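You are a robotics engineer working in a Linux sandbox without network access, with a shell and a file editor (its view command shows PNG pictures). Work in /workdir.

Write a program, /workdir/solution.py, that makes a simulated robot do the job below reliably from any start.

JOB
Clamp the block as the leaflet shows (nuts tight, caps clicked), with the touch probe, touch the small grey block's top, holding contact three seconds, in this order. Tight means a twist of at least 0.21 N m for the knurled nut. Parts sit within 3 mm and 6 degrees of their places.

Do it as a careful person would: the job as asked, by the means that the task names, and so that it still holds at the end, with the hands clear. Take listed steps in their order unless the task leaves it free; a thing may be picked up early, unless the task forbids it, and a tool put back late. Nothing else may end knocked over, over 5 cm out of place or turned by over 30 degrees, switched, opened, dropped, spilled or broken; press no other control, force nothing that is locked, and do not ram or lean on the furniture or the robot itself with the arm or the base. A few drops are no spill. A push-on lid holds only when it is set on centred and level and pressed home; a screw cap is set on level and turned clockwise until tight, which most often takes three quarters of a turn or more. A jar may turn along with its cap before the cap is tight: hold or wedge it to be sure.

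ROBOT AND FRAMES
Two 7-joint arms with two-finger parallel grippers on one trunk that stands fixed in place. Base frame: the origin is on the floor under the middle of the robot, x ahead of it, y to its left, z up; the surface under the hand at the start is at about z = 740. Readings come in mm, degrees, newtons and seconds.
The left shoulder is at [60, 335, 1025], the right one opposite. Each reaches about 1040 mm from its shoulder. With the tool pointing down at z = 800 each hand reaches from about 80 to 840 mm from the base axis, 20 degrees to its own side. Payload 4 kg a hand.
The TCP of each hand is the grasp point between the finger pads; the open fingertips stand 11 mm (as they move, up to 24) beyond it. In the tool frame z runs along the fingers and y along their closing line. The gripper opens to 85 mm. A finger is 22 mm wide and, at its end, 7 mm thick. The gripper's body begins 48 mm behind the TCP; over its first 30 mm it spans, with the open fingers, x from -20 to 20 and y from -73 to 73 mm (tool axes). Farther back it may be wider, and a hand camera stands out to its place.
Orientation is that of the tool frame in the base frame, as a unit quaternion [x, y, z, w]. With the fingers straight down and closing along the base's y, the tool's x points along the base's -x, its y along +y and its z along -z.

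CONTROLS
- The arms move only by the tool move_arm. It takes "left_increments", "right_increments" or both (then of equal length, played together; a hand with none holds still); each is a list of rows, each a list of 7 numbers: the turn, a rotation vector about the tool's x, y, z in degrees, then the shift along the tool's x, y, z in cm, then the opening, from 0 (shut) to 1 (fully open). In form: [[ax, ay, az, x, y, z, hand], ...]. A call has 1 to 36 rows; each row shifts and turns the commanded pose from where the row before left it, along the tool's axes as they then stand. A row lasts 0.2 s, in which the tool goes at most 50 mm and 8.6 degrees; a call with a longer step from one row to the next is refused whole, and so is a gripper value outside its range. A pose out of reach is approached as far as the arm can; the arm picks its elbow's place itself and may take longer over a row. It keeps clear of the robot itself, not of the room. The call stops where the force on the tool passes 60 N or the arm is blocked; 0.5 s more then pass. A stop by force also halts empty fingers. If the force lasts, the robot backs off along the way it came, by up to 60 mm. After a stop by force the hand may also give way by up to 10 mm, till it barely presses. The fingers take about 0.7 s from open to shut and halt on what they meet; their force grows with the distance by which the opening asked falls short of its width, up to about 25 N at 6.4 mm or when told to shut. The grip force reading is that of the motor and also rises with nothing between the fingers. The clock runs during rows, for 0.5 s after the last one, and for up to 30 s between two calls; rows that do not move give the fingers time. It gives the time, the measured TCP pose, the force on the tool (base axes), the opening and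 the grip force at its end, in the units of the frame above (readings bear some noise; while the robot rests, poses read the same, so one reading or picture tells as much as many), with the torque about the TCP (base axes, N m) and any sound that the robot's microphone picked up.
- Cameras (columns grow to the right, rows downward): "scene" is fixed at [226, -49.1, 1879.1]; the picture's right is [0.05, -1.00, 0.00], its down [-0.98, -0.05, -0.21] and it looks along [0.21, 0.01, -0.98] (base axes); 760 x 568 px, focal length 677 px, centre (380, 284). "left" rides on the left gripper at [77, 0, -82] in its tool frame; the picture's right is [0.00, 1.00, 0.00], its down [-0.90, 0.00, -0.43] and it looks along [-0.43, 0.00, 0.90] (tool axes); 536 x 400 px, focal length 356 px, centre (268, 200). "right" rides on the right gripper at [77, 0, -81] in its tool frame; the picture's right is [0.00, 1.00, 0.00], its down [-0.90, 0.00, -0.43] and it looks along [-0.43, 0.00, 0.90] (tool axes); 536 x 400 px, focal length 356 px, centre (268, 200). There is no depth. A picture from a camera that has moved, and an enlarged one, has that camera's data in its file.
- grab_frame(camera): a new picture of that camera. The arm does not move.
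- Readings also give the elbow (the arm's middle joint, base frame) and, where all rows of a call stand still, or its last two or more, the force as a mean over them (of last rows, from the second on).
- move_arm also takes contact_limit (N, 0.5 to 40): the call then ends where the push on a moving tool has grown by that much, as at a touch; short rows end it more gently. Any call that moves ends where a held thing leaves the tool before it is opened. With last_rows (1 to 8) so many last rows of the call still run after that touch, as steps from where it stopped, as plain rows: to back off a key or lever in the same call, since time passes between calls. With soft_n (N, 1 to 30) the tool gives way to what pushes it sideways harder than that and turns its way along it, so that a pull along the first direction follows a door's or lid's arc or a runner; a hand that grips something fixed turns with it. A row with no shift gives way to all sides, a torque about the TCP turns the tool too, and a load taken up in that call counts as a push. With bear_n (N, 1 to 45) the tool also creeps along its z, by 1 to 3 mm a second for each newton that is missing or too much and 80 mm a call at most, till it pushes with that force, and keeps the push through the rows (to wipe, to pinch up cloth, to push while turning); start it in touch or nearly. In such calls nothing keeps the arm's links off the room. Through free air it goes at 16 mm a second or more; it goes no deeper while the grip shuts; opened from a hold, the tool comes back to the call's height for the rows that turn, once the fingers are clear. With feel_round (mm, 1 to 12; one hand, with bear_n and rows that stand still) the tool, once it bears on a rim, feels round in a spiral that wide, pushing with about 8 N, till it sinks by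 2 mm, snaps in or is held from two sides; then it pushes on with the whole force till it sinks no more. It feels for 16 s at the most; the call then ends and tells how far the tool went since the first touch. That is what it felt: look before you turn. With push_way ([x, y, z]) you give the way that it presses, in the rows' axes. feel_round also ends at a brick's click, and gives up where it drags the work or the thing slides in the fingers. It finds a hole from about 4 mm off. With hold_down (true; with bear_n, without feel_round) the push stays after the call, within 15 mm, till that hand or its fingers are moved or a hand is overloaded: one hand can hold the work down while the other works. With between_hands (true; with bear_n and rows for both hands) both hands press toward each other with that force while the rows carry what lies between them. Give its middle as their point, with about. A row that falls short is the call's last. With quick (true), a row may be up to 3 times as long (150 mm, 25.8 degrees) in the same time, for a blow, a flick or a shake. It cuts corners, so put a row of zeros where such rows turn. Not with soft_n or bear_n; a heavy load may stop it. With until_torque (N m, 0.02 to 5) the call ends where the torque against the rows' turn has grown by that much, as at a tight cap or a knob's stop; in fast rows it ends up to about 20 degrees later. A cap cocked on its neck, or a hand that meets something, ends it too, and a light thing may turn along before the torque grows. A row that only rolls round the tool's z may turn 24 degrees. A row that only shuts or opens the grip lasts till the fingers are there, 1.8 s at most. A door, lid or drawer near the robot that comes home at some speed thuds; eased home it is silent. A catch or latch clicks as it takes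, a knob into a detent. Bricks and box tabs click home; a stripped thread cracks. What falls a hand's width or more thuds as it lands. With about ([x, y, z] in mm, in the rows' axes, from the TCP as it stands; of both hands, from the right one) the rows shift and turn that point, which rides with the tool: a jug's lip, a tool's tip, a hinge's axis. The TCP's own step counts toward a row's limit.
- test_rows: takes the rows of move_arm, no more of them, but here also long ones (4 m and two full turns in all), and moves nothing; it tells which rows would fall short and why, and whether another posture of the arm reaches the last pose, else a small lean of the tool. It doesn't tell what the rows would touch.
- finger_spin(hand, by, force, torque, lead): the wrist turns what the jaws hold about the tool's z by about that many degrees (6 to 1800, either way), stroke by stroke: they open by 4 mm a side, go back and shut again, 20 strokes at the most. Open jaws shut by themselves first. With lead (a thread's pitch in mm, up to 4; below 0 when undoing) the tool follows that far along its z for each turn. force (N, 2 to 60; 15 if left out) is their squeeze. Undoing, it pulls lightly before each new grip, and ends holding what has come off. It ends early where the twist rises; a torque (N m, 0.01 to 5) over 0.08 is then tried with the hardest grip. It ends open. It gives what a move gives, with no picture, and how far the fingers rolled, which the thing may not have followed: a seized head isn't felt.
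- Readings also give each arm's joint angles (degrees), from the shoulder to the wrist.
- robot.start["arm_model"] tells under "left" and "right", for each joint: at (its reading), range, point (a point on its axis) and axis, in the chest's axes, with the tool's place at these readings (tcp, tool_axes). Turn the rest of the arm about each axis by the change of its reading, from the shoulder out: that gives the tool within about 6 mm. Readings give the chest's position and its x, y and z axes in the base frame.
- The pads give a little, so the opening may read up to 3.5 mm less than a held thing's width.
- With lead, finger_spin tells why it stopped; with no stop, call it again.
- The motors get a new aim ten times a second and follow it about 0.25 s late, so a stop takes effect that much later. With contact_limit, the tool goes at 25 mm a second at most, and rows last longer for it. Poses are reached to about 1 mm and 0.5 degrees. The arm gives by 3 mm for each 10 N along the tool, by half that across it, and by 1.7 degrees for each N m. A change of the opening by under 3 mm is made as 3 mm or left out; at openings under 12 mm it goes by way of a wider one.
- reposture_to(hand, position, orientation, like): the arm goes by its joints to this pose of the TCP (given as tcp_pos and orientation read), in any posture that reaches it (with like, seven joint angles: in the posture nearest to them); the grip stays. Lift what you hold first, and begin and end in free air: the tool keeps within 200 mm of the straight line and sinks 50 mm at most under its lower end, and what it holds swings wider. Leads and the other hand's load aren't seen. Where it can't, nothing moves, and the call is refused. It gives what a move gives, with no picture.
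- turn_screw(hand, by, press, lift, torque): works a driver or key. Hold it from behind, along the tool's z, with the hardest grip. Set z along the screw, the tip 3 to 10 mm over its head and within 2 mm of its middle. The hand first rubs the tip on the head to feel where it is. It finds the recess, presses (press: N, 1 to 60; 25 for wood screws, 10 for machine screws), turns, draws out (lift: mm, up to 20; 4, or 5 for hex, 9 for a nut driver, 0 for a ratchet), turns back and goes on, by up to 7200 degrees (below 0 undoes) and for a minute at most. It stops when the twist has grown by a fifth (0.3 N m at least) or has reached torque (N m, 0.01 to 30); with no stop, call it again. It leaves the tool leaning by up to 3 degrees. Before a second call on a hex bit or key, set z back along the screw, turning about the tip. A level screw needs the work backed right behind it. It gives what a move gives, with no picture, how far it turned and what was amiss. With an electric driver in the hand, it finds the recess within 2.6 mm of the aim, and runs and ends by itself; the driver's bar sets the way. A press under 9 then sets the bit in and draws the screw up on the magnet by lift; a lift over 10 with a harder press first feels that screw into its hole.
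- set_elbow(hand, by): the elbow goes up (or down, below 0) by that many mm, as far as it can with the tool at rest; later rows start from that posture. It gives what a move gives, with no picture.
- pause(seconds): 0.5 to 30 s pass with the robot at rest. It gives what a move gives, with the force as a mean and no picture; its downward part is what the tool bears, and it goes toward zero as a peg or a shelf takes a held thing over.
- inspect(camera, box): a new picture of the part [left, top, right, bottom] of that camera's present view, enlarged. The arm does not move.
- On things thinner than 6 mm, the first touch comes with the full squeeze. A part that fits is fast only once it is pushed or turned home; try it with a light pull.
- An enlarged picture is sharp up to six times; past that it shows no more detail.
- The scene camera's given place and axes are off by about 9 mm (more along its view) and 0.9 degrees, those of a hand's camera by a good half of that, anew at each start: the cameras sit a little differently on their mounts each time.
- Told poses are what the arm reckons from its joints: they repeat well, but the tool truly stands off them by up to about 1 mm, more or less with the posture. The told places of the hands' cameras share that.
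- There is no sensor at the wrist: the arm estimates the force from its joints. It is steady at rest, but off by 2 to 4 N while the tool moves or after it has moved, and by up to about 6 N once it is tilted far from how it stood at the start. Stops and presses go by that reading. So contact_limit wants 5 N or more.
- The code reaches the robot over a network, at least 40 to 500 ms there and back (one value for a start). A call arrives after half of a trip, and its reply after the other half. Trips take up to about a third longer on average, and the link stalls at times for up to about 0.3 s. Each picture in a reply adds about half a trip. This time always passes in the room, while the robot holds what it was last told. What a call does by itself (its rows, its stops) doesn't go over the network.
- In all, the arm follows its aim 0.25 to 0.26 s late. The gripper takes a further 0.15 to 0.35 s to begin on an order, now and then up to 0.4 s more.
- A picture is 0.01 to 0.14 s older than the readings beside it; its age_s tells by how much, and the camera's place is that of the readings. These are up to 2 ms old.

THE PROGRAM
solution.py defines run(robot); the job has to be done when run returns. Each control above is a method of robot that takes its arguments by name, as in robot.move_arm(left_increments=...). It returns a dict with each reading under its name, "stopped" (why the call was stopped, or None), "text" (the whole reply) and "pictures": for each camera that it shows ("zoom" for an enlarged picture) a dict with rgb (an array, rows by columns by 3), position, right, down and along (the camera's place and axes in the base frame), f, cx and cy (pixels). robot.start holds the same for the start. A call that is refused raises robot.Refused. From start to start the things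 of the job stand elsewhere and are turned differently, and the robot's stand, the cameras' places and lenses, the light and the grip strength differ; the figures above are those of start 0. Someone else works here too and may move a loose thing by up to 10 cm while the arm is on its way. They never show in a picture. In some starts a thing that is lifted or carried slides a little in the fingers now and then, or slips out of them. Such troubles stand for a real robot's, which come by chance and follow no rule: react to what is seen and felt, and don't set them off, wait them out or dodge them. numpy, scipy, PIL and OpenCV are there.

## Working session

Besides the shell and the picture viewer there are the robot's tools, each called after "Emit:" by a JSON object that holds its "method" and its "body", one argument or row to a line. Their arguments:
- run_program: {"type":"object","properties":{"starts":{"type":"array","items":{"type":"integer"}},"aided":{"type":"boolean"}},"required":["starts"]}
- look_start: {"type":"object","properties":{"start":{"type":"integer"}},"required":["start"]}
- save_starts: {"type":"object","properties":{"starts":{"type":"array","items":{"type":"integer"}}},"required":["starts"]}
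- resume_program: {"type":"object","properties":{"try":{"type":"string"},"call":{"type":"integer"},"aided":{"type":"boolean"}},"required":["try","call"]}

Start 0 reads:
time: 0.0
left_tcp_pos: [529.7, 120.9, 1016.1]
left_orientation: [0.0, 1.0, 0.001, 0.0]
left_contact_force: [0.0, 0.0, 0.0]
left_ft_torque: [0.0, 0.0, 0.0]
left_finger_gap: 85.1
left_gripper_force: 0.1
left_joint angles: [4.5, 33.8, -35.5, 71.6, 19.1, 80.4, 141.6]
left_elbow: [290.9, 318.0, 1375.8]
right_tcp_pos: [478.5, -361.9, 1062.4]
right_orientation: [0.0, 1.0, 0.0, 0.0]
right_contact_force: [0.0, 0.0, 0.0]
right_ft_torque: [0.0, 0.0, 0.0]
right_finger_gap: 85.1
right_gripper_force: 0.1
right_joint angles: [37.4, 21.4, 60.8, 87.0, -18.7, 82.5, -155.9]
right_elbow: [191.0, -241.0, 1415.0]
chest position: [0.2, -0.0, 1024.8]
chest axes: [[1.0, 0.0, 0.0], [0.0, 1.0, 0.0], [0.0, 0.0, 1.0]]
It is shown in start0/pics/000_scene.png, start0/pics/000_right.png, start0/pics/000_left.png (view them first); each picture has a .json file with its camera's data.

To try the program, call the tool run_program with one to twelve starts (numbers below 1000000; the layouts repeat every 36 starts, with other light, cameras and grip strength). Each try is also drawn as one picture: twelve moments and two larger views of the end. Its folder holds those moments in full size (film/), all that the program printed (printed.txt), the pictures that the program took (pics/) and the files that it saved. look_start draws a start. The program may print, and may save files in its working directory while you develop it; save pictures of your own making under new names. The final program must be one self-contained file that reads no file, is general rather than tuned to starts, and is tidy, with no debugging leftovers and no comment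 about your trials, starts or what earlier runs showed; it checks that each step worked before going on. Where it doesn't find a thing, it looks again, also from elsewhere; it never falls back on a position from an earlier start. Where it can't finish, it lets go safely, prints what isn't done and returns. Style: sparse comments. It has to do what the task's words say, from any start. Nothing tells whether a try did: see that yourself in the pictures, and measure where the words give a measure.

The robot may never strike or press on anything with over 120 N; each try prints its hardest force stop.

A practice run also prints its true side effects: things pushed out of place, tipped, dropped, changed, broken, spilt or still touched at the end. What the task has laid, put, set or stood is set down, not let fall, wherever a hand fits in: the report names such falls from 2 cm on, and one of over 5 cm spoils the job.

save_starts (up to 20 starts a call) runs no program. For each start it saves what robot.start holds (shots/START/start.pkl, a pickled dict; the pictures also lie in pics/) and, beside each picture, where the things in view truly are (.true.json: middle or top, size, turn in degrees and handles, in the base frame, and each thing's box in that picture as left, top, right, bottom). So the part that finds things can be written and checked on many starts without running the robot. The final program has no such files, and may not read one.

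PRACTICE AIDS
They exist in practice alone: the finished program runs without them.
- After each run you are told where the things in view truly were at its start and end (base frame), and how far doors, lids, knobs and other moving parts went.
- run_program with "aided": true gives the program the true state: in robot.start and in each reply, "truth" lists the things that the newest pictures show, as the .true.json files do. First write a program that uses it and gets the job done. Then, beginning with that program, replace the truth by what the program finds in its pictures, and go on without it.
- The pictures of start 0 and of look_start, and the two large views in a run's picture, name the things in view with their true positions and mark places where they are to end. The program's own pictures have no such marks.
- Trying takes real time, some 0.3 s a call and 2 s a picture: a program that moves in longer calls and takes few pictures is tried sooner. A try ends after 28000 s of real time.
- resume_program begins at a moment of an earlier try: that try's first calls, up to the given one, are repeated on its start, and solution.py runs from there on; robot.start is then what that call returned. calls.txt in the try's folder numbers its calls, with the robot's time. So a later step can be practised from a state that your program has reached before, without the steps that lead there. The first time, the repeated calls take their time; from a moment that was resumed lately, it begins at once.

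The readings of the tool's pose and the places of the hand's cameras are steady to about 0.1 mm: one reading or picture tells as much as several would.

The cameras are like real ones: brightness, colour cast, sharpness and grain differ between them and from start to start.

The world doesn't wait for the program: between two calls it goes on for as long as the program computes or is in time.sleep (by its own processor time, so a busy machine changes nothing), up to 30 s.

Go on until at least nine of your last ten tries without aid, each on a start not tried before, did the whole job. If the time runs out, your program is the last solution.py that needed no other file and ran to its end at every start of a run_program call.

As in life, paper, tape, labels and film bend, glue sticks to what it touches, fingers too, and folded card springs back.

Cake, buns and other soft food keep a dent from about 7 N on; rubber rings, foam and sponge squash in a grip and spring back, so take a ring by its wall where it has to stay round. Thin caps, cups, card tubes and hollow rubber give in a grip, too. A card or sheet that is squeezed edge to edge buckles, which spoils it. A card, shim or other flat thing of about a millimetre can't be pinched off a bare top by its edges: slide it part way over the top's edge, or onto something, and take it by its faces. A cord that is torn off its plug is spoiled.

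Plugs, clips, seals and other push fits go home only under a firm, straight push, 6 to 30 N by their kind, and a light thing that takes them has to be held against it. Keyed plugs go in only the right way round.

```bash
cd /workdir; ls -laR . | head -50; cat start0/pics/*.json
```

```text
.:
total 16
drwxr-xr-x  4 agent agent 4096 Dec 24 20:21 .
drwxr-xr-x 22 root  root  4096 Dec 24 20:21 ..
drwxr-xr-x  2 agent agent 4096 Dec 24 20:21 pics
drwxr-xr-x  3 agent agent 4096 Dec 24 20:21 start0

./pics:
total 8
drwxr-xr-x 2 agent agent 4096 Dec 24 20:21 .
drwxr-xr-x 4 agent agent 4096 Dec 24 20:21 ..

./start0:
total 12
drwxr-xr-x 3 agent agent 4096 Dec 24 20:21 .
drwxr-xr-x 4 agent agent 4096 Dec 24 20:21 ..
drwxr-xr-x 2 agent agent 4096 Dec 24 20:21 pics

./start0/pics:
total 1220
drwxr-xr-x 2 agent agent   4096 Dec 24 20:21 .
drwxr-xr-x 3 agent agent   4096 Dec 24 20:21 ..
-rw-r--r-- 1 agent agent    191 Jan  1  1970 000_left.json
-rw-r--r-- 1 agent agent 258909 Jan  1  1970 000_left.png
-rw-r--r-- 1 agent agent    194 Jan  1  1970 000_right.json
-rw-r--r-- 1 agent agent 289733 Jan  1  1970 000_right.png
-rw-r--r-- 1 agent agent    196 Jan  1  1970 000_scene.json
-rw-r--r-- 1 agent agent 674194 Jan  1  1970 000_scene.png
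{"position": [452.2, 119.9, 1097.9], "right": [-0.0002, 1.0, -0.0001], "down": [0.9022, 0.0002, 0.4314], "along": [0.4314, 0.0, -0.9022], "f": 355.9, "cx": 268.0, "cy": 200.0, "age_s": 0.115}{"position": [401.1, -362.0, 1143.0], "right": [-0.0007, 1.0, -0.001], "down": [0.9018, 0.001, 0.4321], "along": [0.4321, -0.0006, -0.9018], "f": 355.9, "cx": 268.0, "cy": 200.0, "age_s": 0.111}{"position": [226.0, -49.1, 1879.1], "right": [0.0518, -0.9987, 0.0], "down": [-0.9755, -0.0506, -0.2139], "along": [0.2136, 0.0111, -0.9769], "f": 676.7, "cx": 380.0, "cy": 284.0, "age_s": 0.103}
```

View /workdir/start0/pics/000_scene.png

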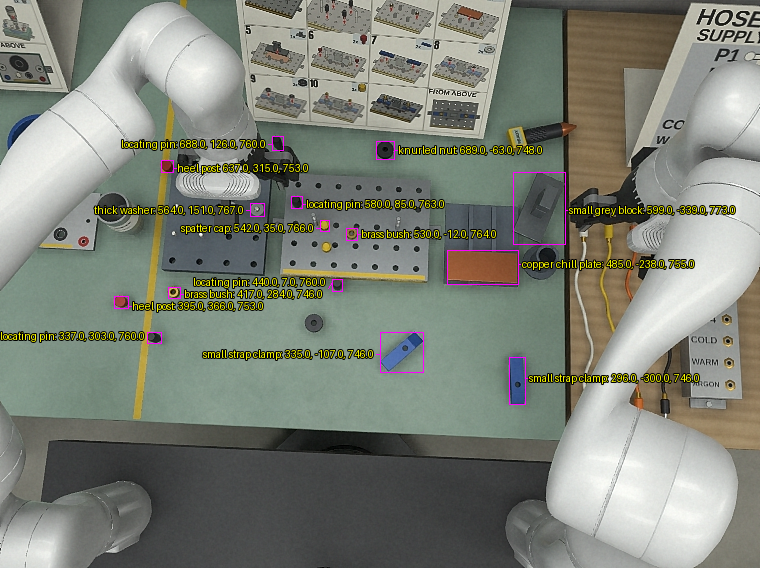

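View /workdir/start0/pics/000_right.png

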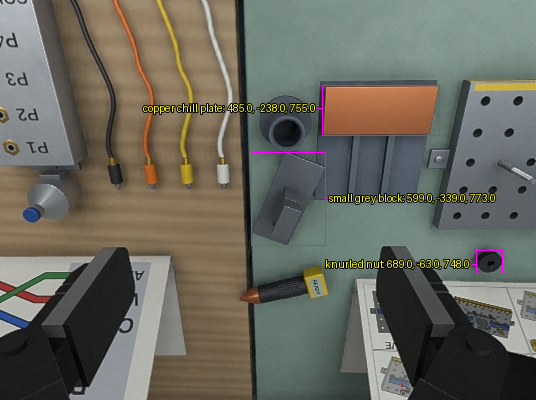

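View /workdir/start0/pics/000_left.png

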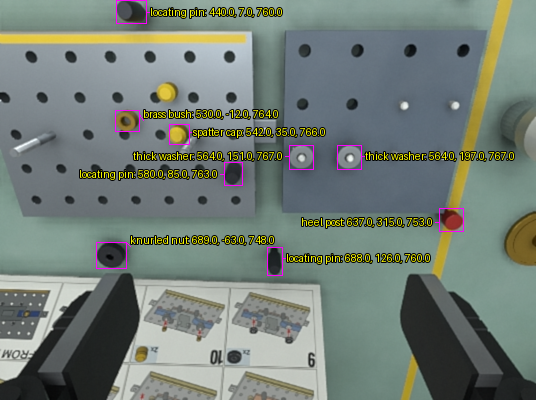

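Emit:
{"method": "save_starts", "body": {
  "starts": [0,1,2,3,4,5,6,7,8,9,10,11,12,13,14,15,16,17,18,19]
}}

```text
shots/0: start.pkl, pics/000_scene.true.json, pics/000_right.true.json, pics/000_left.true.json
shots/1: start.pkl, pics/000_scene.true.json, pics/000_right.true.json, pics/000_left.true.json
shots/2: start.pkl, pics/000_scene.true.json, pics/000_right.true.json, pics/000_left.true.json
shots/3: start.pkl, pics/000_scene.true.json, pics/000_right.true.json, pics/000_left.true.json
shots/4: start.pkl, pics/000_scene.true.json, pics/000_right.true.json, pics/000_left.true.json
shots/5: start.pkl, pics/000_scene.true.json, pics/000_right.true.json, pics/000_left.true.json
shots/6: start.pkl, pics/000_scene.true.json, pics/000_right.true.json, pics/000_left.true.json
shots/7: start.pkl, pics/000_scene.true.json, pics/000_right.true.json, pics/000_left.true.json
shots/8: start.pkl, pics/000_scene.true.json, pics/000_right.true.json, pics/000_left.true.json
shots/9: start.pkl, pics/000_scene.true.json, pics/000_right.true.json, pics/000_left.true.json
shots/10: start.pkl, pics/000_scene.true.json, pics/000_right.true.json, pics/000_left.true.json
shots/11: start.pkl, pics/000_scene.true.json, pics/000_right.true.json, pics/000_left.true.json
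shots/12: start.pkl, pics/000_scene.true.json, pics/000_right.true.json, pics/000_left.true.json
shots/13: start.pkl, pics/000_scene.true.json, pics/000_right.true.json, pics/000_left.true.json
shots/14: start.pkl, pics/000_scene.true.json, pics/000_right.true.json, pics/000_left.true.json
shots/15: start.pkl, pics/000_scene.true.json, pics/000_right.true.json, pics/000_left.true.json
shots/16: start.pkl, pics/000_scene.true.json, pics/000_right.true.json, pics/000_left.true.json
shots/17: start.pkl, pics/000_scene.true.json, pics/000_right.true.json, pics/000_left.true.json
shots/18: start.pkl, pics/000_scene.true.json, pics/000_right.true.json, pics/000_left.true.json
shots/19: start.pkl, pics/000_scene.true.json, pics/000_right.true.json, pics/000_left.true.json
```

Emit:
{"method": "look_start", "body": {
  "start": 1
}}

```text
time: 0.0
left_tcp_pos: [419.2, 187.9, 1080.2]
left_orientation: [0.0, 1.0, 0.0, -0.001]
left_contact_force: [0.0, 0.0, 0.0]
left_ft_torque: [0.0, 0.0, 0.0]
left_finger_gap: 85.2
left_gripper_force: 0.0
left_joint angles: [-2.1, 12.6, -29.7, 87.7, 6.3, 81.5, 152.0]
left_elbow: [148.2, 339.0, 1435.9]
right_tcp_pos: [483.4, -247.8, 1029.6]
right_orientation: [-0.001, 1.0, 0.0, 0.001]
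right_contact_force: [0.0, 0.0, 0.0]
right_ft_torque: [0.0, 0.0, 0.0]
right_finger_gap: 85.2
right_gripper_force: 0.0
right_joint angles: [-30.7, 33.0, -69.3, 86.7, 31.0, 81.7, 140.1]
right_elbow: [248.0, -451.9, 1381.0]
chest position: [0.0, 0.1, 1024.8]
chest axes: [[1.0, 0.0004, 0.0], [-0.0004, 1.0, 0.0], [0.0, 0.0, 1.0]]
pictures: runs/002_start1/pics/000_scene.png, runs/002_start1/pics/000_right.png, runs/002_start1/pics/000_left.png
```

```bash
cd /workdir; nproc; free -g; python3 -c "
import pickle,json
s=pickle.load(open('shots/0/start.pkl','rb'))
for k,v in s.items():
    if k!='pictures': print(k,':',v)
"; cat shots/0/pics/000_scene.true.json; ls shots/0/pics; python3 -c "import cv2,scipy,numpy,sys;print(cv2.__version__,scipy.__version__,numpy.__version__,sys.version)"; pip list 2>/dev/null
```

```text
2
               total        used        free      shared  buff/cache   available
Mem:               3           0           3           0           0           3
Swap:              0           0           0
stopped : None
text : time: 0.0
left_tcp_pos: [529.7, 120.9, 1016.1]
left_orientation: [0.0, 1.0, 0.001, 0.0]
left_contact_force: [0.0, 0.0, 0.0]
left_ft_torque: [0.0, 0.0, 0.0]
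left_finger_gap: 85.1
left_gripper_force: 0.1
left_joint angles: [4.5, 33.8, -35.5, 71.6, 19.1, 80.4, 141.6]
left_elbow: [290.9, 318.0, 1375.8]
right_tcp_pos: [478.5, -361.9, 1062.4]
right_orientation: [0.0, 1.0, 0.0, 0.0]
right_contact_force: [0.0, 0.0, 0.0]
right_ft_torque: [0.0, 0.0, 0.0]
right_finger_gap: 85.1
right_gripper_force: 0.1
right_joint angles: [37.4, 21.4, 60.8, 87.0, -18.7, 82.5, -155.9]
right_elbow: [191.0, -241.0, 1415.0]
chest position: [0.2, -0.0, 1024.8]
chest axes: [[1.0, 0.0, 0.0], [0.0, 1.0, 0.0], [0.0, 0.0, 1.0]]
time : 0.0
left_tcp_pos : [529.7, 120.9, 1016.1]
left_orientation : [0.0, 1.0, 0.001, 0.0]
left_contact_force : [0.0, 0.0, 0.0]
left_ft_torque : [0.0, 0.0, 0.0]
left_finger_gap : 85.1
left_gripper_force : 0.1
left_joint angles : [4.5, 33.8, -35.5, 71.6, 19.1, 80.4, 141.6]
left_elbow : [290.9, 318.0, 1375.8]
right_tcp_pos : [478.5, -361.9, 1062.4]
right_orientation : [0.0, 1.0, 0.0, 0.0]
right_contact_force : [0.0, 0.0, 0.0]
right_ft_torque : [0.0, 0.0, 0.0]
right_finger_gap : 85.1
right_gripper_force : 0.1
right_joint angles : [37.4, 21.4, 60.8, 87.0, -18.7, 82.5, -155.9]
right_elbow : [191.0, -241.0, 1415.0]
chest position : [0.2, -0.0, 1024.8]
chest axes : [[1.0, 0.0, 0.0], [0.0, 1.0, 0.0], [0.0, 0.0, 1.0]]
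arm_model : {'left': {'at': [4.49, 33.81, -35.46, 71.64, 19.14, 80.36, 141.56], 'range': [[-175.0, 175.0], [-126.0, 126.0], [-175.0, 175.0], [2.0, 145.0], [-175.0, 175.0], [-117.0, 117.0], [-175.0, 175.0]], 'point': [[60.0, 330.0, -128.4], [60.4, 335.4, 0.0], [177.6, 332.6, 174.8], [290.9, 318.5, 351.7], [448.3, 185.8, 318.6], [530.0, 120.7, 300.8], [529.8, 120.8, 133.3]], 'axis': [[0.0, 0.0, -1.0], [0.0782, 0.9969, 0.0], [0.5547, -0.0435, 0.8309], [0.5442, 0.7744, -0.3228], [0.7721, -0.6128, -0.1685], [0.6218, 0.7832, 0.0004], [-0.0005, 0.0009, -1.0]], 'slides': [False, False, False, False, False, False, False], 'tcp': [529.7, 120.9, -8.7], 'tool_axes': [[-1.0, 0.0001, 0.0005], [0.0001, 1.0, 0.0009], [-0.0005, 0.0009, -1.0]]}, 'right': {'at': [37.37, 21.41, 60.75, 87.01, -18.74, 82.54, -155.87], 'range': [[-175.0, 175.0], [-126.0, 126.0], [-175.0, 175.0], [2.0, 145.0], [-175.0, 175.0], [-117.0, 117.0], [-175.0, 175.0]], 'point': [[60.0, -330.0, -128.4], [63.3, -334.3, 0.0], [128.2, -292.7, 195.9], [191.4, -240.5, 389.7], [382.3, -319.3, 360.7], [478.2, -362.1, 347.0], [478.3, -361.9, 179.5]], 'axis': [[0.0, 0.0, 1.0], [-0.607, 0.7947, 0.0], [-0.2901, -0.2215, -0.931], [0.349, 0.8814, -0.3185], [-0.905, 0.4052, 0.1295], [0.4086, 0.9127, 0.0002], [-0.0003, 0.0, 1.0]], 'slides': [False, False, False, False, False, False, False], 'tcp': [478.4, -361.9, 37.5], 'tool_axes': [[-1.0, -0.0002, -0.0003], [-0.0002, 1.0, 0.0], [0.0003, 0.0, -1.0]]}}
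{"time_s": 0.0, "things": [{"name": "locating pin", "centre": [688.0, 126.0, 760.0], "size": [16.0, 16.0, 41.0], "yaw": -99.0, "tilt": 0, "foot_top_z": [740.0, 781.0], "box": [272, 136, 283, 150]}, {"name": "locating pin", "centre": [440.0, 7.0, 760.0], "size": [16.0, 16.0, 41.0], "yaw": -17.0, "tilt": 0, "foot_top_z": [740.0, 781.0], "box": [332, 279, 342, 291]}, {"name": "locating pin", "centre": [337.0, 303.0, 760.0], "size": [16.0, 16.0, 41.0], "yaw": 54.0, "tilt": 0, "foot_top_z": [740.0, 781.0], "box": [147, 332, 161, 343]}, {"name": "locating pin", "centre": [580.0, 85.0, 763.0], "size": [16.0, 16.0, 41.0], "yaw": 92.0, "tilt": 0, "foot_top_z": [743.0, 784.0], "box": [291, 196, 302, 208]}, {"name": "copper chill plate", "centre": [485.0, -238.0, 755.0], "size": [120.0, 52.0, 6.0], "yaw": -90.0, "tilt": 0, "foot_top_z": [752.0, 758.0], "box": [447, 250, 518, 284]}, {"name": "small grey block", "centre": [599.0, -339.0, 773.0], "size": [120.0, 52.0, 62.0], "yaw": 158.0, "tilt": 3, "foot_top_z": [740.0, 806.0], "box": [513, 172, 565, 244]}, {"name": "heel post", "centre": [637.0, 315.0, 753.0], "size": [19.0, 19.0, 27.0], "yaw": 150.0, "tilt": 0, "foot_top_z": [740.0, 767.0], "box": [161, 160, 173, 172]}, {"name": "brass bush", "centre": [530.0, -12.0, 764.0], "size": [18.0, 17.0, 11.0], "yaw": -99.0, "tilt": 0, "foot_top_z": [758.0, 769.0], "box": [346, 228, 357, 240]}, {"name": "small strap clamp", "centre": [335.0, -107.0, 746.0], "size": [78.0, 22.0, 12.0], "yaw": 133.0, "tilt": 0, "foot_top_z": [740.0, 752.0], "box": [380, 332, 423, 372]}, {"name": "thick washer", "centre": [564.0, 151.0, 767.0], "size": [23.0, 22.0, 4.0], "yaw": 90.0, "tilt": 0, "foot_top_z": [765.0, 769.0], "box": [250, 203, 264, 216]}, {"name": "heel post", "centre": [395.0, 366.0, 753.0], "size":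 [19.0, 19.0, 27.0], "yaw": 62.0, "tilt": 0, "foot_top_z": [740.0, 767.0], "box": [114, 296, 128, 308]}, {"name": "brass bush", "centre": [417.0, 284.0, 746.0], "size": [18.0, 17.0, 11.0], "yaw": 148.0, "tilt": 180, "foot_top_z": [740.0, 751.0], "box": [168, 287, 180, 298]}, {"name": "small strap clamp", "centre": [296.0, -300.0, 746.0], "size": [78.0, 22.0, 12.0], "yaw": 3.0, "tilt": 0, "foot_top_z": [740.0, 752.0], "box": [509, 357, 525, 404]}, {"name": "thick washer", "centre": [564.0, 197.0, 767.0], "size": [23.0, 22.0, 4.0], "yaw": 90.0, "tilt": 0, "foot_top_z": [765.0, 769.0]}, {"name": "knurled nut", "centre": [689.0, -63.0, 748.0], "size": [30.0, 30.0, 16.0], "yaw": -85.0, "tilt": 0, "foot_top_z": [740.0, 756.0], "box": [376, 141, 394, 159]}, {"name": "spatter cap", "centre": [542.0, 35.0, 766.0], "size": [16.0, 16.0, 16.0], "yaw": 143.0, "tilt": 0, "foot_top_z": [758.0, 774.0], "box": [320, 220, 329, 231]}]}000_left.json
000_left.png
000_left.true.json
000_right.json
000_right.png
000_right.true.json
000_scene.json
000_scene.png
000_scene.true.json
4.12.0 1.16.1 2.3.5 3.13.15 (main, Aug  5 2026, 12:25:43) [GCC 15.3.0]
```

View /workdir/runs/002_start1/pics/000_scene.png

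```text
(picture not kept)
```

```bash
cd /workdir; mkdir -p v; cat > tile.py <<'E'
import sys,cv2,numpy as np
def tile(files,out,cols,scale=1.0,labels=None):
    ims=[cv2.imread(f) if isinstance(f,str) else f for f in files]
    h=max(i.shape[0] for i in ims);w=max(i.shape[1] for i in ims)
    rows=(len(ims)+cols-1)//cols
    T=np.zeros((rows*h,cols*w,3),np.uint8)
    for k,i in enumerate(ims):
        i=i.copy()
        if labels: cv2.putText(i,str(labels[k]),(4,20),0,0.7,(0,0,255),2)
        T[k//cols*h:k//cols*h+i.shape[0],k%cols*w:k%cols*w+i.shape[1]]=i
    if scale!=1: T=cv2.resize(T,None,fx=scale,fy=scale,interpolation=cv2.INTER_AREA if scale<1 else cv2.INTER_CUBIC)
    cv2.imwrite(out,T)
if __name__=='__main__':
    tile(sys.argv[4:],sys.argv[1],int(sys.argv[2]),float(sys.argv[3]))
E
python3 -c "
from tile import tile
tile([f'shots/{i}/pics/000_scene.png' for i in range(2,8)],'v/a.png',3,0.85,list(range(2,8)))
tile([f'shots/{i}/pics/000_scene.png' for i in range(8,14)],'v/b.png',3,0.85,list(range(8,14)))
"
for i in $(seq 0 19); do cat shots/$i/pics/000_scene.json; echo; done
```

```text
{"position": [226.0, -49.1, 1879.1], "right": [0.0518, -0.9987, 0.0], "down": [-0.9755, -0.0506, -0.2139], "along": [0.2136, 0.0111, -0.9769], "f": 676.7, "cx": 380.0, "cy": 284.0, "age_s": 0.103}
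{"position": [407.4, 481.5, 1600.5], "right": [-0.9265, -0.3763, 0.0], "down": [-0.3082, 0.7588, -0.5737], "along": [0.2159, -0.5316, -0.819], "f": 603.0, "cx": 380.0, "cy": 284.0, "age_s": 0.105}
{"position": [314.7, 566.0, 1589.0], "right": [-0.9346, -0.3556, 0.0], "down": [-0.2911, 0.7649, -0.5746], "along": [0.2043, -0.537, -0.8184], "f": 613.1, "cx": 380.0, "cy": 284.0, "age_s": 0.018}
{"position": [332.1, 729.9, 1466.5], "right": [-0.9546, -0.2978, 0.0], "down": [-0.2069, 0.663, -0.7195], "along": [0.2143, -0.6868, -0.6945], "f": 573.9, "cx": 380.0, "cy": 284.0, "age_s": 0.032}
{"position": [48.3, -603.5, 1154.4], "right": [0.7825, -0.6227, 0.0], "down": [-0.1928, -0.2423, -0.9508], "along": [0.5921, 0.744, -0.3097], "f": 780.3, "cx": 380.0, "cy": 284.0, "age_s": 0.086}
{"position": [342.6, -774.7, 1458.3], "right": [0.971, -0.2389, 0.0], "down": [-0.1475, -0.5997, -0.7865], "along": [0.1879, 0.7637, -0.6176], "f": 690.3, "cx": 380.0, "cy": 284.0, "age_s": 0.119}
{"position": [18.9, 879.3, 1222.6], "right": [-0.868, -0.4966, 0.0], "down": [-0.1961, 0.3428, -0.9187], "along": [0.4562, -0.7974, -0.3949], "f": 726.1, "cx": 380.0, "cy": 284.0, "age_s": 0.09}
{"position": [328.3, 811.4, 1421.2], "right": [-0.9946, -0.1042, 0.0], "down": [-0.0639, 0.6098, -0.79], "along": [0.0823, -0.7857, -0.6131], "f": 603.9, "cx": 380.0, "cy": 284.0, "age_s": 0.035}
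{"position": [279.2, 669.7, 1464.3], "right": [-0.934, -0.3572, 0.0], "down": [-0.2368, 0.6193, -0.7486], "along": [0.2674, -0.6992, -0.663], "f": 624.4, "cx": 380.0, "cy": 284.0, "age_s": 0.097}
{"position": [203.0, 616.5, 1504.6], "right": [-0.8472, -0.5312, 0.0], "down": [-0.3677, 0.5865, -0.7217], "along": [0.3834, -0.6114, -0.6922], "f": 600.2, "cx": 380.0, "cy": 284.0, "age_s": 0.061}
{"position": [149.7, 736.1, 1464.5], "right": [-0.8581, -0.5134, 0.0], "down": [-0.3401, 0.5684, -0.7491], "along": [0.3846, -0.6428, -0.6624], "f": 685.0, "cx": 380.0, "cy": 284.0, "age_s": 0.091}
{"position": [287.4, -705.2, 1547.6], "right": [0.952, -0.3061, 0.0], "down": [-0.2055, -0.6391, -0.7411], "along": [0.2268, 0.7056, -0.6714], "f": 710.4, "cx": 380.0, "cy": 284.0, "age_s": 0.086}
{"position": [-73.2, -819.9, 1137.3], "right": [0.7433, -0.669, 0.0], "down": [-0.1602, -0.178, -0.9709], "along": [0.6495, 0.7217, -0.2395], "f": 780.3, "cx": 380.0, "cy": 284.0, "age_s": 0.04}
{"position": [394.8, 784.0, 1394.7], "right": [-0.9818, -0.1898, 0.0], "down": [-0.1092, 0.565, -0.8178], "along": [0.1553, -0.803, -0.5754], "f": 733.6, "cx": 380.0, "cy": 284.0, "age_s": 0.051}
{"position": [96.5, 1164.9, 1682.3], "right": [-0.9272, -0.3745, 0.0], "down": [-0.2184, 0.5407, -0.8124], "along": [0.3043, -0.7532, -0.5831], "f": 780.3, "cx": 380.0, "cy": 284.0, "age_s": 0.05}
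{"position": [139.7, 850.4, 1198.1], "right": [-0.9065, -0.4223, 0.0], "down": [-0.1644, 0.3529, -0.9211], "along": [0.3889, -0.835, -0.3893], "f": 742.3, "cx": 380.0, "cy": 284.0, "age_s": 0.032}
{"position": [155.5, 781.4, 1489.6], "right": [-0.882, -0.4713, 0.0], "down": [-0.3077, 0.5757, -0.7576], "along": [0.3571, -0.6682, -0.6528], "f": 657.2, "cx": 380.0, "cy": 284.0, "age_s": 0.105}
{"position": [129.4, -631.7, 1503.8], "right": [0.8166, -0.5772, 0.0], "down": [-0.3957, -0.5598, -0.728], "along": [0.4202, 0.5945, -0.6856], "f": 719.5, "cx": 380.0, "cy": 284.0, "age_s": 0.063}
{"position": [242.3, 764.5, 1434.9], "right": [-0.9077, -0.4196, 0.0], "down": [-0.274, 0.5928, -0.7573], "along": [0.3178, -0.6874, -0.653], "f": 628.0, "cx": 380.0, "cy": 284.0, "age_s": 0.102}
{"position": [340.0, -714.2, 1435.2], "right": [0.9129, -0.4081, 0.0], "down": [-0.2597, -0.5809, -0.7714], "along": [0.3148, 0.7043, -0.6363], "f": 645.0, "cx": 380.0, "cy": 284.0, "age_s": 0.096}
```

View /workdir/v/a.png

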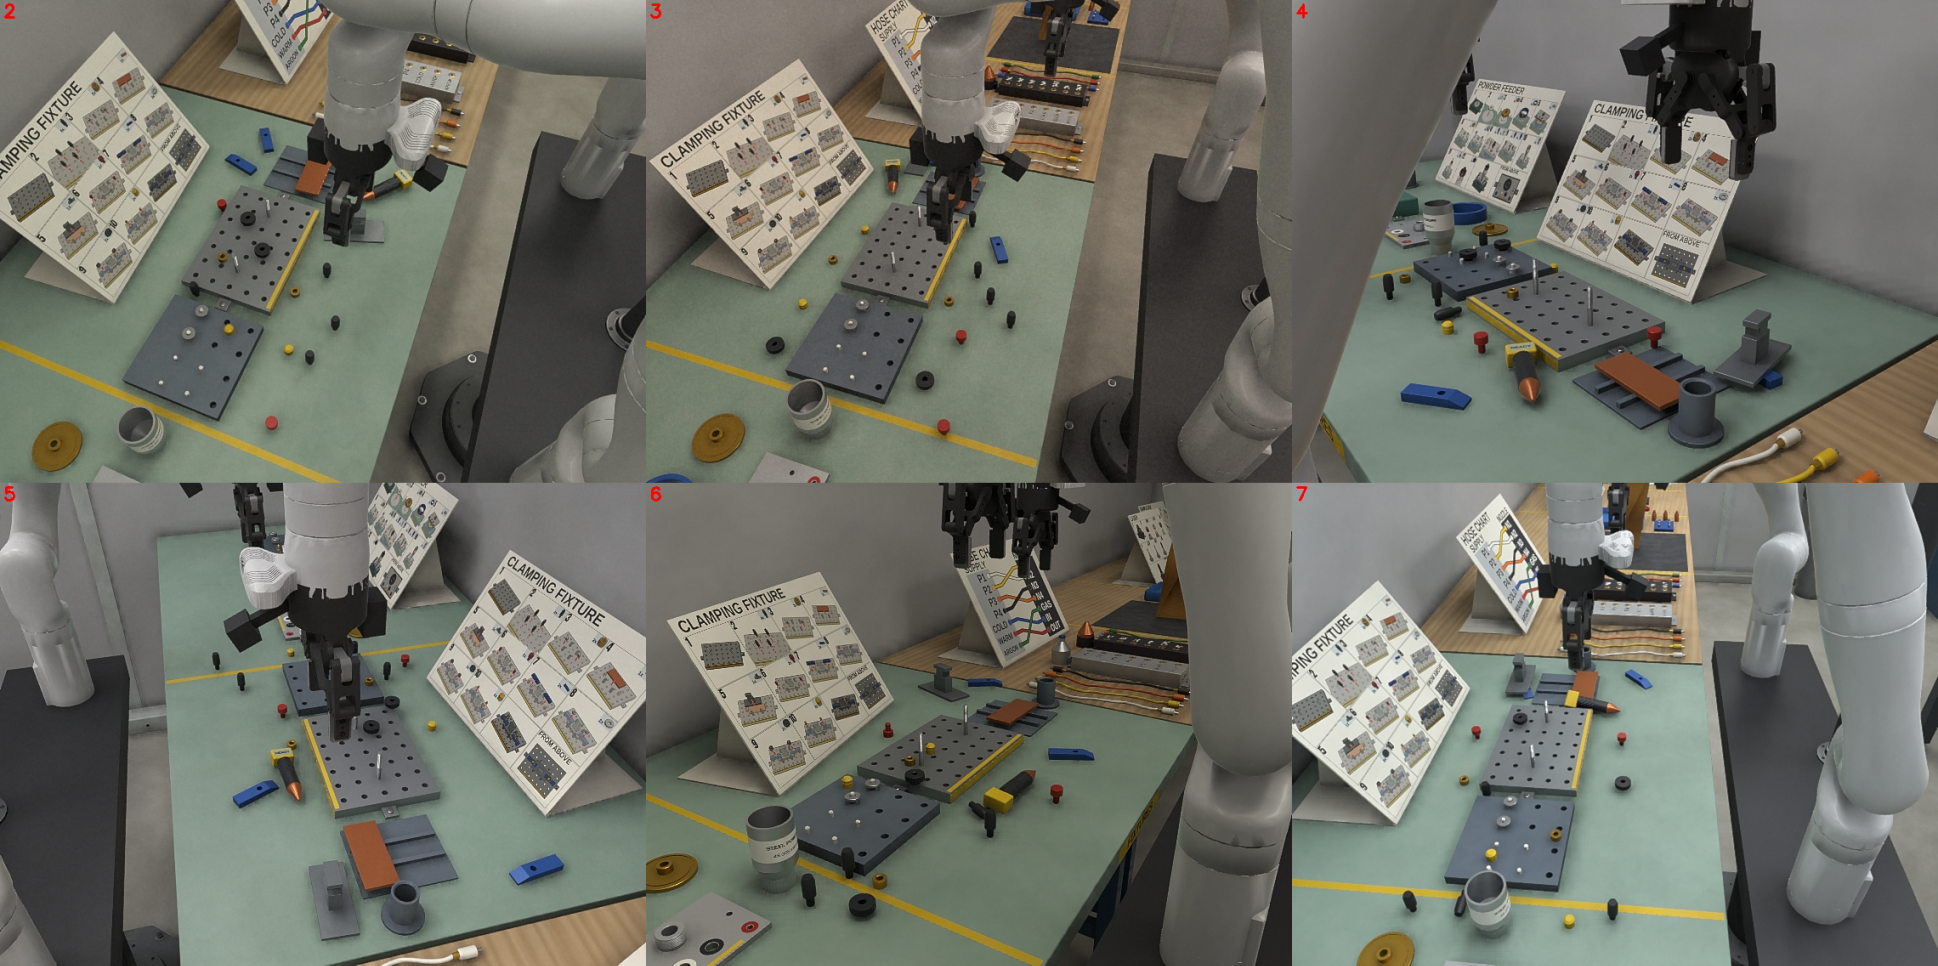

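View /workdir/v/b.png

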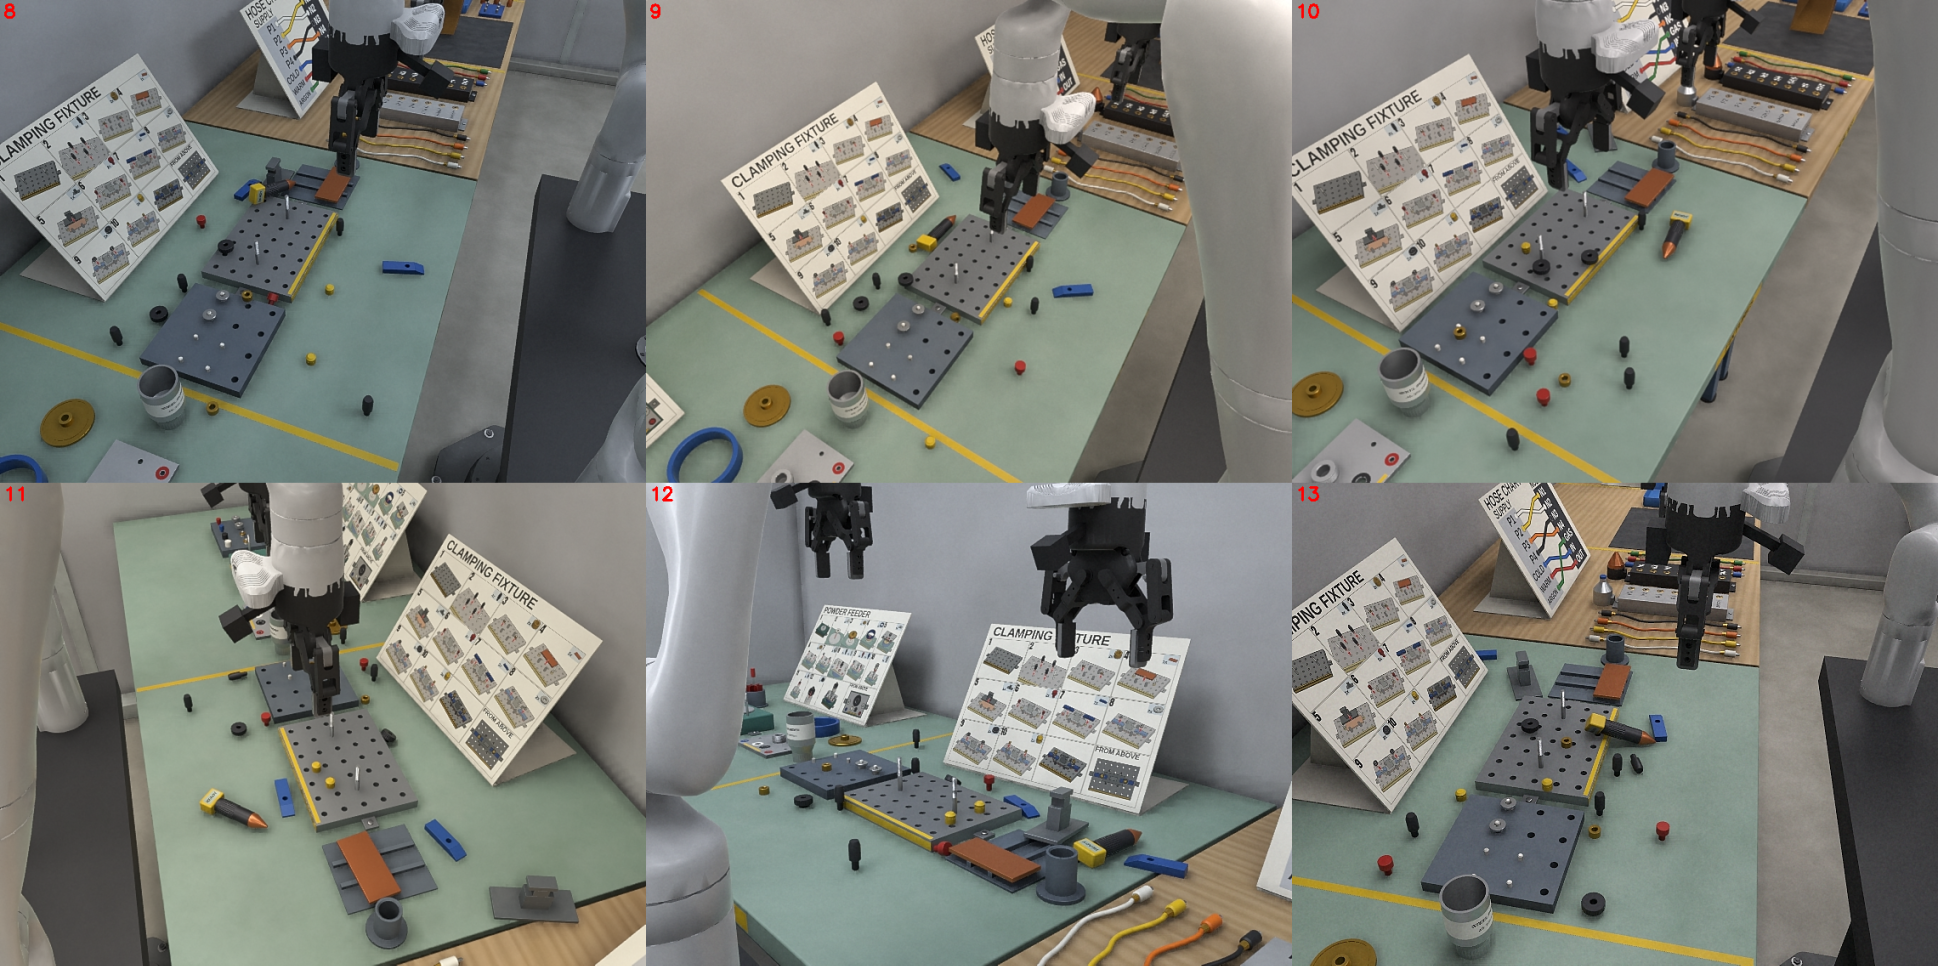

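Emit:
{"method": "save_starts", "body": {
  "starts": [20,21,22,23,24,25,26,27,28,29,30,31,32,33,34,35]
}}

```text
shots/20: start.pkl, pics/000_scene.true.json, pics/000_right.true.json, pics/000_left.true.json
shots/21: start.pkl, pics/000_scene.true.json, pics/000_right.true.json, pics/000_left.true.json
shots/22: start.pkl, pics/000_scene.true.json, pics/000_right.true.json, pics/000_left.true.json
shots/23: start.pkl, pics/000_scene.true.json, pics/000_right.true.json, pics/000_left.true.json
shots/24: start.pkl, pics/000_scene.true.json, pics/000_right.true.json, pics/000_left.true.json
shots/25: start.pkl, pics/000_scene.true.json, pics/000_right.true.json, pics/000_left.true.json
shots/26: start.pkl, pics/000_scene.true.json, pics/000_right.true.json, pics/000_left.true.json
shots/27: start.pkl, pics/000_scene.true.json, pics/000_right.true.json, pics/000_left.true.json
shots/28: start.pkl, pics/000_scene.true.json, pics/000_right.true.json, pics/000_left.true.json
shots/29: start.pkl, pics/000_scene.true.json, pics/000_right.true.json, pics/000_left.true.json
shots/30: start.pkl, pics/000_scene.true.json, pics/000_right.true.json, pics/000_left.true.json
shots/31: start.pkl, pics/000_scene.true.json, pics/000_right.true.json, pics/000_left.true.json
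shots/32: start.pkl, pics/000_scene.true.json, pics/000_right.true.json, pics/000_left.true.json
shots/33: start.pkl, pics/000_scene.true.json, pics/000_right.true.json, pics/000_left.true.json
shots/34: start.pkl, pics/000_scene.true.json, pics/000_right.true.json, pics/000_left.true.json
shots/35: start.pkl, pics/000_scene.true.json, pics/000_right.true.json, pics/000_left.true.json
```

```bash
cd /workdir; python3 -c "
import json
for i in range(0,5):
    print('---',i)
    seen={}
    for c in ['scene','left','right']:
        t=json.load(open(f'shots/{i}/pics/000_{c}.true.json'))
        print(c,len(t['things']),[k for k in t])
        for th in t['things']:
            seen[(th['name'],tuple(th['centre']))]=th
    for k in sorted(seen):
        th=seen[k]; print({a:b for a,b in th.items() if a!='box'})
" | sed "s/'//g; s/\.0//g"
```

```text
--- 0
scene 16 [time_s, things]
left 16 [time_s, things]
right 16 [time_s, things]
{name: brass bush, centre: [417, 284, 746], size: [18, 17, 11], yaw: 148, tilt: 180, foot_top_z: [740, 751]}
{name: brass bush, centre: [530, -12, 764], size: [18, 17, 11], yaw: -99, tilt: 0, foot_top_z: [758, 769]}
{name: copper chill plate, centre: [485, -238, 755], size: [120, 52, 6], yaw: -90, tilt: 0, foot_top_z: [752, 758]}
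{name: heel post, centre: [395, 366, 753], size: [19, 19, 27], yaw: 62, tilt: 0, foot_top_z: [740, 767]}
{name: heel post, centre: [637, 315, 753], size: [19, 19, 27], yaw: 150, tilt: 0, foot_top_z: [740, 767]}
{name: knurled nut, centre: [689, -63, 748], size: [30, 30, 16], yaw: -85, tilt: 0, foot_top_z: [740, 756]}
{name: locating pin, centre: [337, 303, 760], size: [16, 16, 41], yaw: 54, tilt: 0, foot_top_z: [740, 781]}
{name: locating pin, centre: [440, 7, 760], size: [16, 16, 41], yaw: -17, tilt: 0, foot_top_z: [740, 781]}
{name: locating pin, centre: [580, 85, 763], size: [16, 16, 41], yaw: 92, tilt: 0, foot_top_z: [743, 784]}
{name: locating pin, centre: [688, 126, 760], size: [16, 16, 41], yaw: -99, tilt: 0, foot_top_z: [740, 781]}
{name: small grey block, centre: [599, -339, 773], size: [120, 52, 62], yaw: 158, tilt: 3, foot_top_z: [740, 806]}
{name: small strap clamp, centre: [296, -300, 746], size: [78, 22, 12], yaw: 3, tilt: 0, foot_top_z: [740, 752]}
{name: small strap clamp, centre: [335, -107, 746], size: [78, 22, 12], yaw: 133, tilt: 0, foot_top_z: [740, 752]}
{name: spatter cap, centre: [542, 35, 766], size: [16, 16, 16], yaw: 143, tilt: 0, foot_top_z: [758, 774]}
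{name: thick washer, centre: [564, 151, 767], size: [23, 22, 4], yaw: 90, tilt: 0, foot_top_z: [765, 769]}
{name: thick washer, centre: [564, 197, 767], size: [23, 22, 4], yaw: 90, tilt: 0, foot_top_z: [765, 769]}
--- 1
scene 16 [time_s, things]
left 16 [time_s, things]
right 16 [time_s, things]
{name: brass bush, centre: [483, 271, 746], size: [18, 17, 11], yaw: 148, tilt: 0, foot_top_z: [740, 751]}
{name: brass bush, centre: [577, 95, 764], size: [18, 17, 11], yaw: -158, tilt: 0, foot_top_z: [758, 769]}
{name: copper chill plate, centre: [540, -135, 755], size: [120, 52, 6], yaw: -91, tilt: 0, foot_top_z: [752, 758]}
{name: heel post, centre: [446, 149, 753], size: [19, 19, 27], yaw: 147, tilt: 0, foot_top_z: [740, 767]}
{name: heel post, centre: [482, 85, 753], size: [19, 19, 27], yaw: 85, tilt: 0, foot_top_z: [740, 767]}
{name: knurled nut, centre: [738, 59, 748], size: [30, 30, 16], yaw: -111, tilt: 0, foot_top_z: [740, 756]}
{name: locating pin, centre: [421, 228, 760], size: [16, 16, 41], yaw: 123, tilt: 0, foot_top_z: [740, 781]}
{name: locating pin, centre: [695, 253, 760], size: [16, 16, 41], yaw: 62, tilt: 0, foot_top_z: [740, 781]}
{name: locating pin, centre: [732, 293, 760], size: [16, 16, 41], yaw: -40, tilt: 0, foot_top_z: [740, 781]}
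{name: locating pin, centre: [828, 292, 760], size: [16, 16, 41], yaw: 136, tilt: 0, foot_top_z: [740, 781]}
{name: small grey block, centre: [690, -138, 773], size: [120, 52, 62], yaw: 116, tilt: 3, foot_top_z: [740, 806]}
{name: small strap clamp, centre: [445, -6, 746], size: [78, 22, 12], yaw: -101, tilt: 0, foot_top_z: [740, 752]}
{name: small strap clamp, centre: [729, -88, 746], size: [78, 22, 12], yaw: -38, tilt: 0, foot_top_z: [740, 752]}
{name: spatter cap, centre: [561, -3, 766], size: [16, 16, 16], yaw: -125, tilt: 0, foot_top_z: [758, 774]}
{name: thick washer, centre: [614, 251, 767], size: [23, 22, 4], yaw: 90, tilt: 0, foot_top_z: [765, 769]}
{name: thick washer, centre: [614, 297, 767], size: [23, 22, 4], yaw: 90, tilt: 0, foot_top_z: [765, 769]}
--- 2
scene 16 [time_s, things]
left 16 [time_s, things]
right 16 [time_s, things]
{name: brass bush, centre: [531, 146, 746], size: [18, 17, 11], yaw: -121, tilt: 0, foot_top_z: [740, 751]}
{name: brass bush, centre: [684, 136, 764], size: [18, 17, 11], yaw: 49, tilt: 0, foot_top_z: [758, 769]}
{name: copper chill plate, centre: [603, -137, 755], size: [120, 52, 6], yaw: -87, tilt: 0, foot_top_z: [752, 758]}
{name: heel post, centre: [470, 382, 753], size: [19, 19, 27], yaw: -20, tilt: 0, foot_top_z: [740, 767]}
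{name: heel post, centre: [747, 18, 753], size: [19, 19, 27], yaw: -126, tilt: 0, foot_top_z: [740, 767]}
{name: knurled nut, centre: [677, 38, 766], size: [30, 30, 16], yaw: -154, tilt: 0, foot_top_z: [758, 774]}
{name: locating pin, centre: [437, 186, 760], size: [16, 16, 41], yaw: -166, tilt: 0, foot_top_z: [740, 781]}
{name: locating pin, centre: [455, 261, 760], size: [16, 16, 41], yaw: 11, tilt: 0, foot_top_z: [740, 781]}
{name: locating pin, centre: [490, 90, 760], size: [16, 16, 41], yaw: -9, tilt: 0, foot_top_z: [740, 781]}
{name: locating pin, centre: [700, 215, 760], size: [16, 16, 41], yaw: -177, tilt: 0, foot_top_z: [740, 781]}
{name: small grey block, centre: [476, -29, 771], size: [120, 52, 62], yaw: 19, tilt: 0, foot_top_z: [740, 802]}
{name: small strap clamp, centre: [749, -200, 746], size: [78, 22, 12], yaw: 124, tilt: 0, foot_top_z: [740, 752]}
{name: small strap clamp, centre: [770, -109, 746], size: [78, 22, 12], yaw: 164, tilt: 0, foot_top_z: [740, 752]}
{name: spatter cap, centre: [497, 255, 748], size: [16, 16, 16], yaw: -33, tilt: 0, foot_top_z: [740, 756]}
{name: thick washer, centre: [664, 251, 767], size: [23, 22, 4], yaw: 90, tilt: 0, foot_top_z: [765, 769]}
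{name: thick washer, centre: [664, 297, 767], size: [23, 22, 4], yaw: 90, tilt: 0, foot_top_z: [765, 769]}
--- 3
scene 16 [time_s, things]
left 16 [time_s, things]
right 16 [time_s, things]
{name: brass bush, centre: [522, 180, 746], size: [18, 17, 11], yaw: 13, tilt: 0, foot_top_z: [740, 751]}
{name: brass bush, centre: [783, 149, 746], size: [18, 17, 11], yaw: 104, tilt: 0, foot_top_z: [740, 751]}
{name: copper chill plate, centre: [600, -134, 755], size: [120, 52, 6], yaw: -94, tilt: 0, foot_top_z: [752, 758]}
{name: heel post, centre: [448, 421, 753], size: [19, 19, 27], yaw: -151, tilt: 0, foot_top_z: [740, 767]}
{name: heel post, centre: [473, 258, 753], size: [19, 19, 27], yaw: 92, tilt: 0, foot_top_z: [740, 767]}
{name: knurled nut, centre: [776, 366, 748], size: [30, 30, 16], yaw: -40, tilt: 0, foot_top_z: [740, 756]}
{name: locating pin, centre: [398, 199, 760], size: [16, 16, 41], yaw: -145, tilt: 0, foot_top_z: [740, 781]}
{name: locating pin, centre: [447, 157, 760], size: [16, 16, 41], yaw: -30, tilt: 0, foot_top_z: [740, 781]}
{name: locating pin, centre: [488, 101, 760], size: [16, 16, 41], yaw: 137, tilt: 0, foot_top_z: [740, 781]}
{name: locating pin, centre: [542, -40, 760], size: [16, 16, 41], yaw: -9, tilt: 0, foot_top_z: [740, 781]}
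{name: small grey block, centre: [741, -237, 771], size: [120, 52, 62], yaw: -86, tilt: 0, foot_top_z: [740, 802]}
{name: small strap clamp, centre: [467, 14, 746], size: [78, 22, 12], yaw: 118, tilt: 0, foot_top_z: [740, 752]}
{name: small strap clamp, centre: [674, -241, 746], size: [78, 22, 12], yaw: 5, tilt: 0, foot_top_z: [740, 752]}
{name: spatter cap, centre: [780, 270, 748], size: [16, 16, 16], yaw: 133, tilt: 0, foot_top_z: [740, 756]}
{name: thick washer, centre: [664, 251, 767], size: [23, 22, 4], yaw: 90, tilt: 0, foot_top_z: [765, 769]}
{name: thick washer, centre: [664, 297, 767], size: [23, 22, 4], yaw: 90, tilt: 0, foot_top_z: [765, 769]}
--- 4
scene 16 [time_s, things]
left 16 [time_s, things]
right 16 [time_s, things]
{name: brass bush, centre: [423, 417, 746], size: [18, 17, 11], yaw: 163, tilt: 0, foot_top_z: [740, 751]}
{name: brass bush, centre: [512, 214, 764], size: [18, 17, 11], yaw: -122, tilt: 0, foot_top_z: [758, 769]}
{name: copper chill plate, centre: [510, -91, 755], size: [120, 52, 6], yaw: -90, tilt: 0, foot_top_z: [752, 758]}
{name: heel post, centre: [405, 112, 753], size: [19, 19, 27], yaw: 137, tilt: 0, foot_top_z: [740, 767]}
{name: heel post, centre: [588, -24, 757], size: [19, 19, 27], yaw: 10, tilt: 0, foot_top_z: [744, 771]}
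{name: knurled nut, centre: [534, 404, 766], size: [30, 30, 16], yaw: 134, tilt: 0, foot_top_z: [758, 774]}
{name: locating pin, centre: [375, 361, 760], size: [16, 16, 41], yaw: 170, tilt: 0, foot_top_z: [740, 781]}
{name: locating pin, centre: [418, 240, 748], size: [16, 16, 41], yaw: 93, tilt: 90, foot_top_z: [737, 759]}
{name: locating pin, centre: [424, 290, 760], size: [16, 16, 41], yaw: -167, tilt: 0, foot_top_z: [740, 781]}
{name: locating pin, centre: [598, 470, 760], size: [16, 16, 41], yaw: 38, tilt: 0, foot_top_z: [740, 781]}
{name: small grey block, centre: [652, -140, 783], size: [120, 52, 62], yaw: -164, tilt: 0, foot_top_z: [752, 814]}
{name: small strap clamp, centre: [309, 38, 746], size: [78, 22, 12], yaw: 128, tilt: 0, foot_top_z: [740, 752]}
{name: small strap clamp, centre: [643, -147, 746], size: [78, 22, 12], yaw: -94, tilt: 0, foot_top_z: [740, 752]}
{name: spatter cap, centre: [641, 297, 748], size: [16, 16, 16], yaw: 125, tilt: 0, foot_top_z: [740, 756]}
{name: thick washer, centre: [564, 301, 767], size: [23, 22, 4], yaw: 90, tilt: 0, foot_top_z: [765, 769]}
{name: thick washer, centre: [564, 347, 767], size: [23, 22, 4], yaw: 90, tilt: 0, foot_top_z: [765, 769]}
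```

```bash
cd /workdir; cat > base.py <<'E'
import os, pickle, time
import numpy as np, cv2
from scipy.spatial.transform import Rotation as Rot

DOWN = np.array([[-1., 0, 0], [0, 1, 0], [0, 0, -1]])
def Rz(d): return Rot.from_euler('z', d, degrees=True).as_matrix()
def Ry(d): return Rot.from_euler('y', d, degrees=True).as_matrix()
def Rx(d): return Rot.from_euler('x', d, degrees=True).as_matrix()

class Arm:
    def __init__(s, robot, side):
        s.r = robot; s.side = side; s.upd(robot.start); s.g = s.gap/85
    def upd(s, o):
        s.o = o
        s.p = np.array(o[s.side+'_tcp_pos']); s.R = Rot.from_quat(o[s.side+'_orientation']).as_matrix()
        s.f = np.array(o[s.side+'_contact_force']); s.gap = o[s.side+'_finger_gap']
        return o
    def rows(s, p, R, g, step=45, turn=8):
        p = np.array(p, float)
        rv = Rot.from_matrix(s.R.T@R).as_rotvec()
        n = max(1, int(np.ceil(max(np.linalg.norm(p-s.p)/step, np.degrees(np.linalg.norm(rv))/turn))))
        out = []; Rc = s.R
        for i in range(n):
            out.append([*np.degrees(rv/n), *(Rc.T@(p-s.p)/n/10), g])
            Rc = Rc@Rot.from_rotvec(rv/n).as_matrix()
        return [[float(v) for v in r] for r in out]
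    def go(s, p, R=None, g=None, step=45, turn=8, **kw):
        if g is not None: s.g = g
        rows = s.rows(p, s.R if R is None else R, min(1, s.g), step, turn)
        for i in range(0, len(rows), 36):
            o = s.upd(s.r.move_arm(**{s.side+'_increments': rows[i:i+36]}, **kw))
        return o
E
cat base.py > solution.py; cat >> solution.py <<'E'

def run(robot):
    print(os.getcwd(), os.listdir('.'), os.path.exists('/workdir/base.py'), [m for m in dir(robot) if m[0]!='_'])
    L = Arm(robot,'left'); R = Arm(robot,'right')
    o = L.go([500,350,1060]); print(o['text'], o['pictures'].keys())
    o = R.go([600,-30,1050], Ry(-25)@DOWN); print(o['text'])
    o = R.go([600,-30,1050], Ry(-25)@DOWN); print(o['text'])
    o = robot.grab_frame(camera='right'); print(o['text'])
    o = robot.grab_frame(camera='scene')
    o = R.go([640,-30,980], Ry(-15)@DOWN); print(o['text'])
    o = robot.inspect(camera='right', box=[100,0,436,250]); print(o['text']); print({k:(v if k!='rgb' else v.shape) for k,v in o['pictures']['zoom'].items()})
    o = R.go([500,-30,950], DOWN); print(o['text'])
    o = robot.inspect(camera='right', box=[0,0,536,400]); print(o['text']); print({k:(v if k!='rgb' else v.shape) for k,v in o['pictures']['zoom'].items()})
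E
```

```text
(no output)
```

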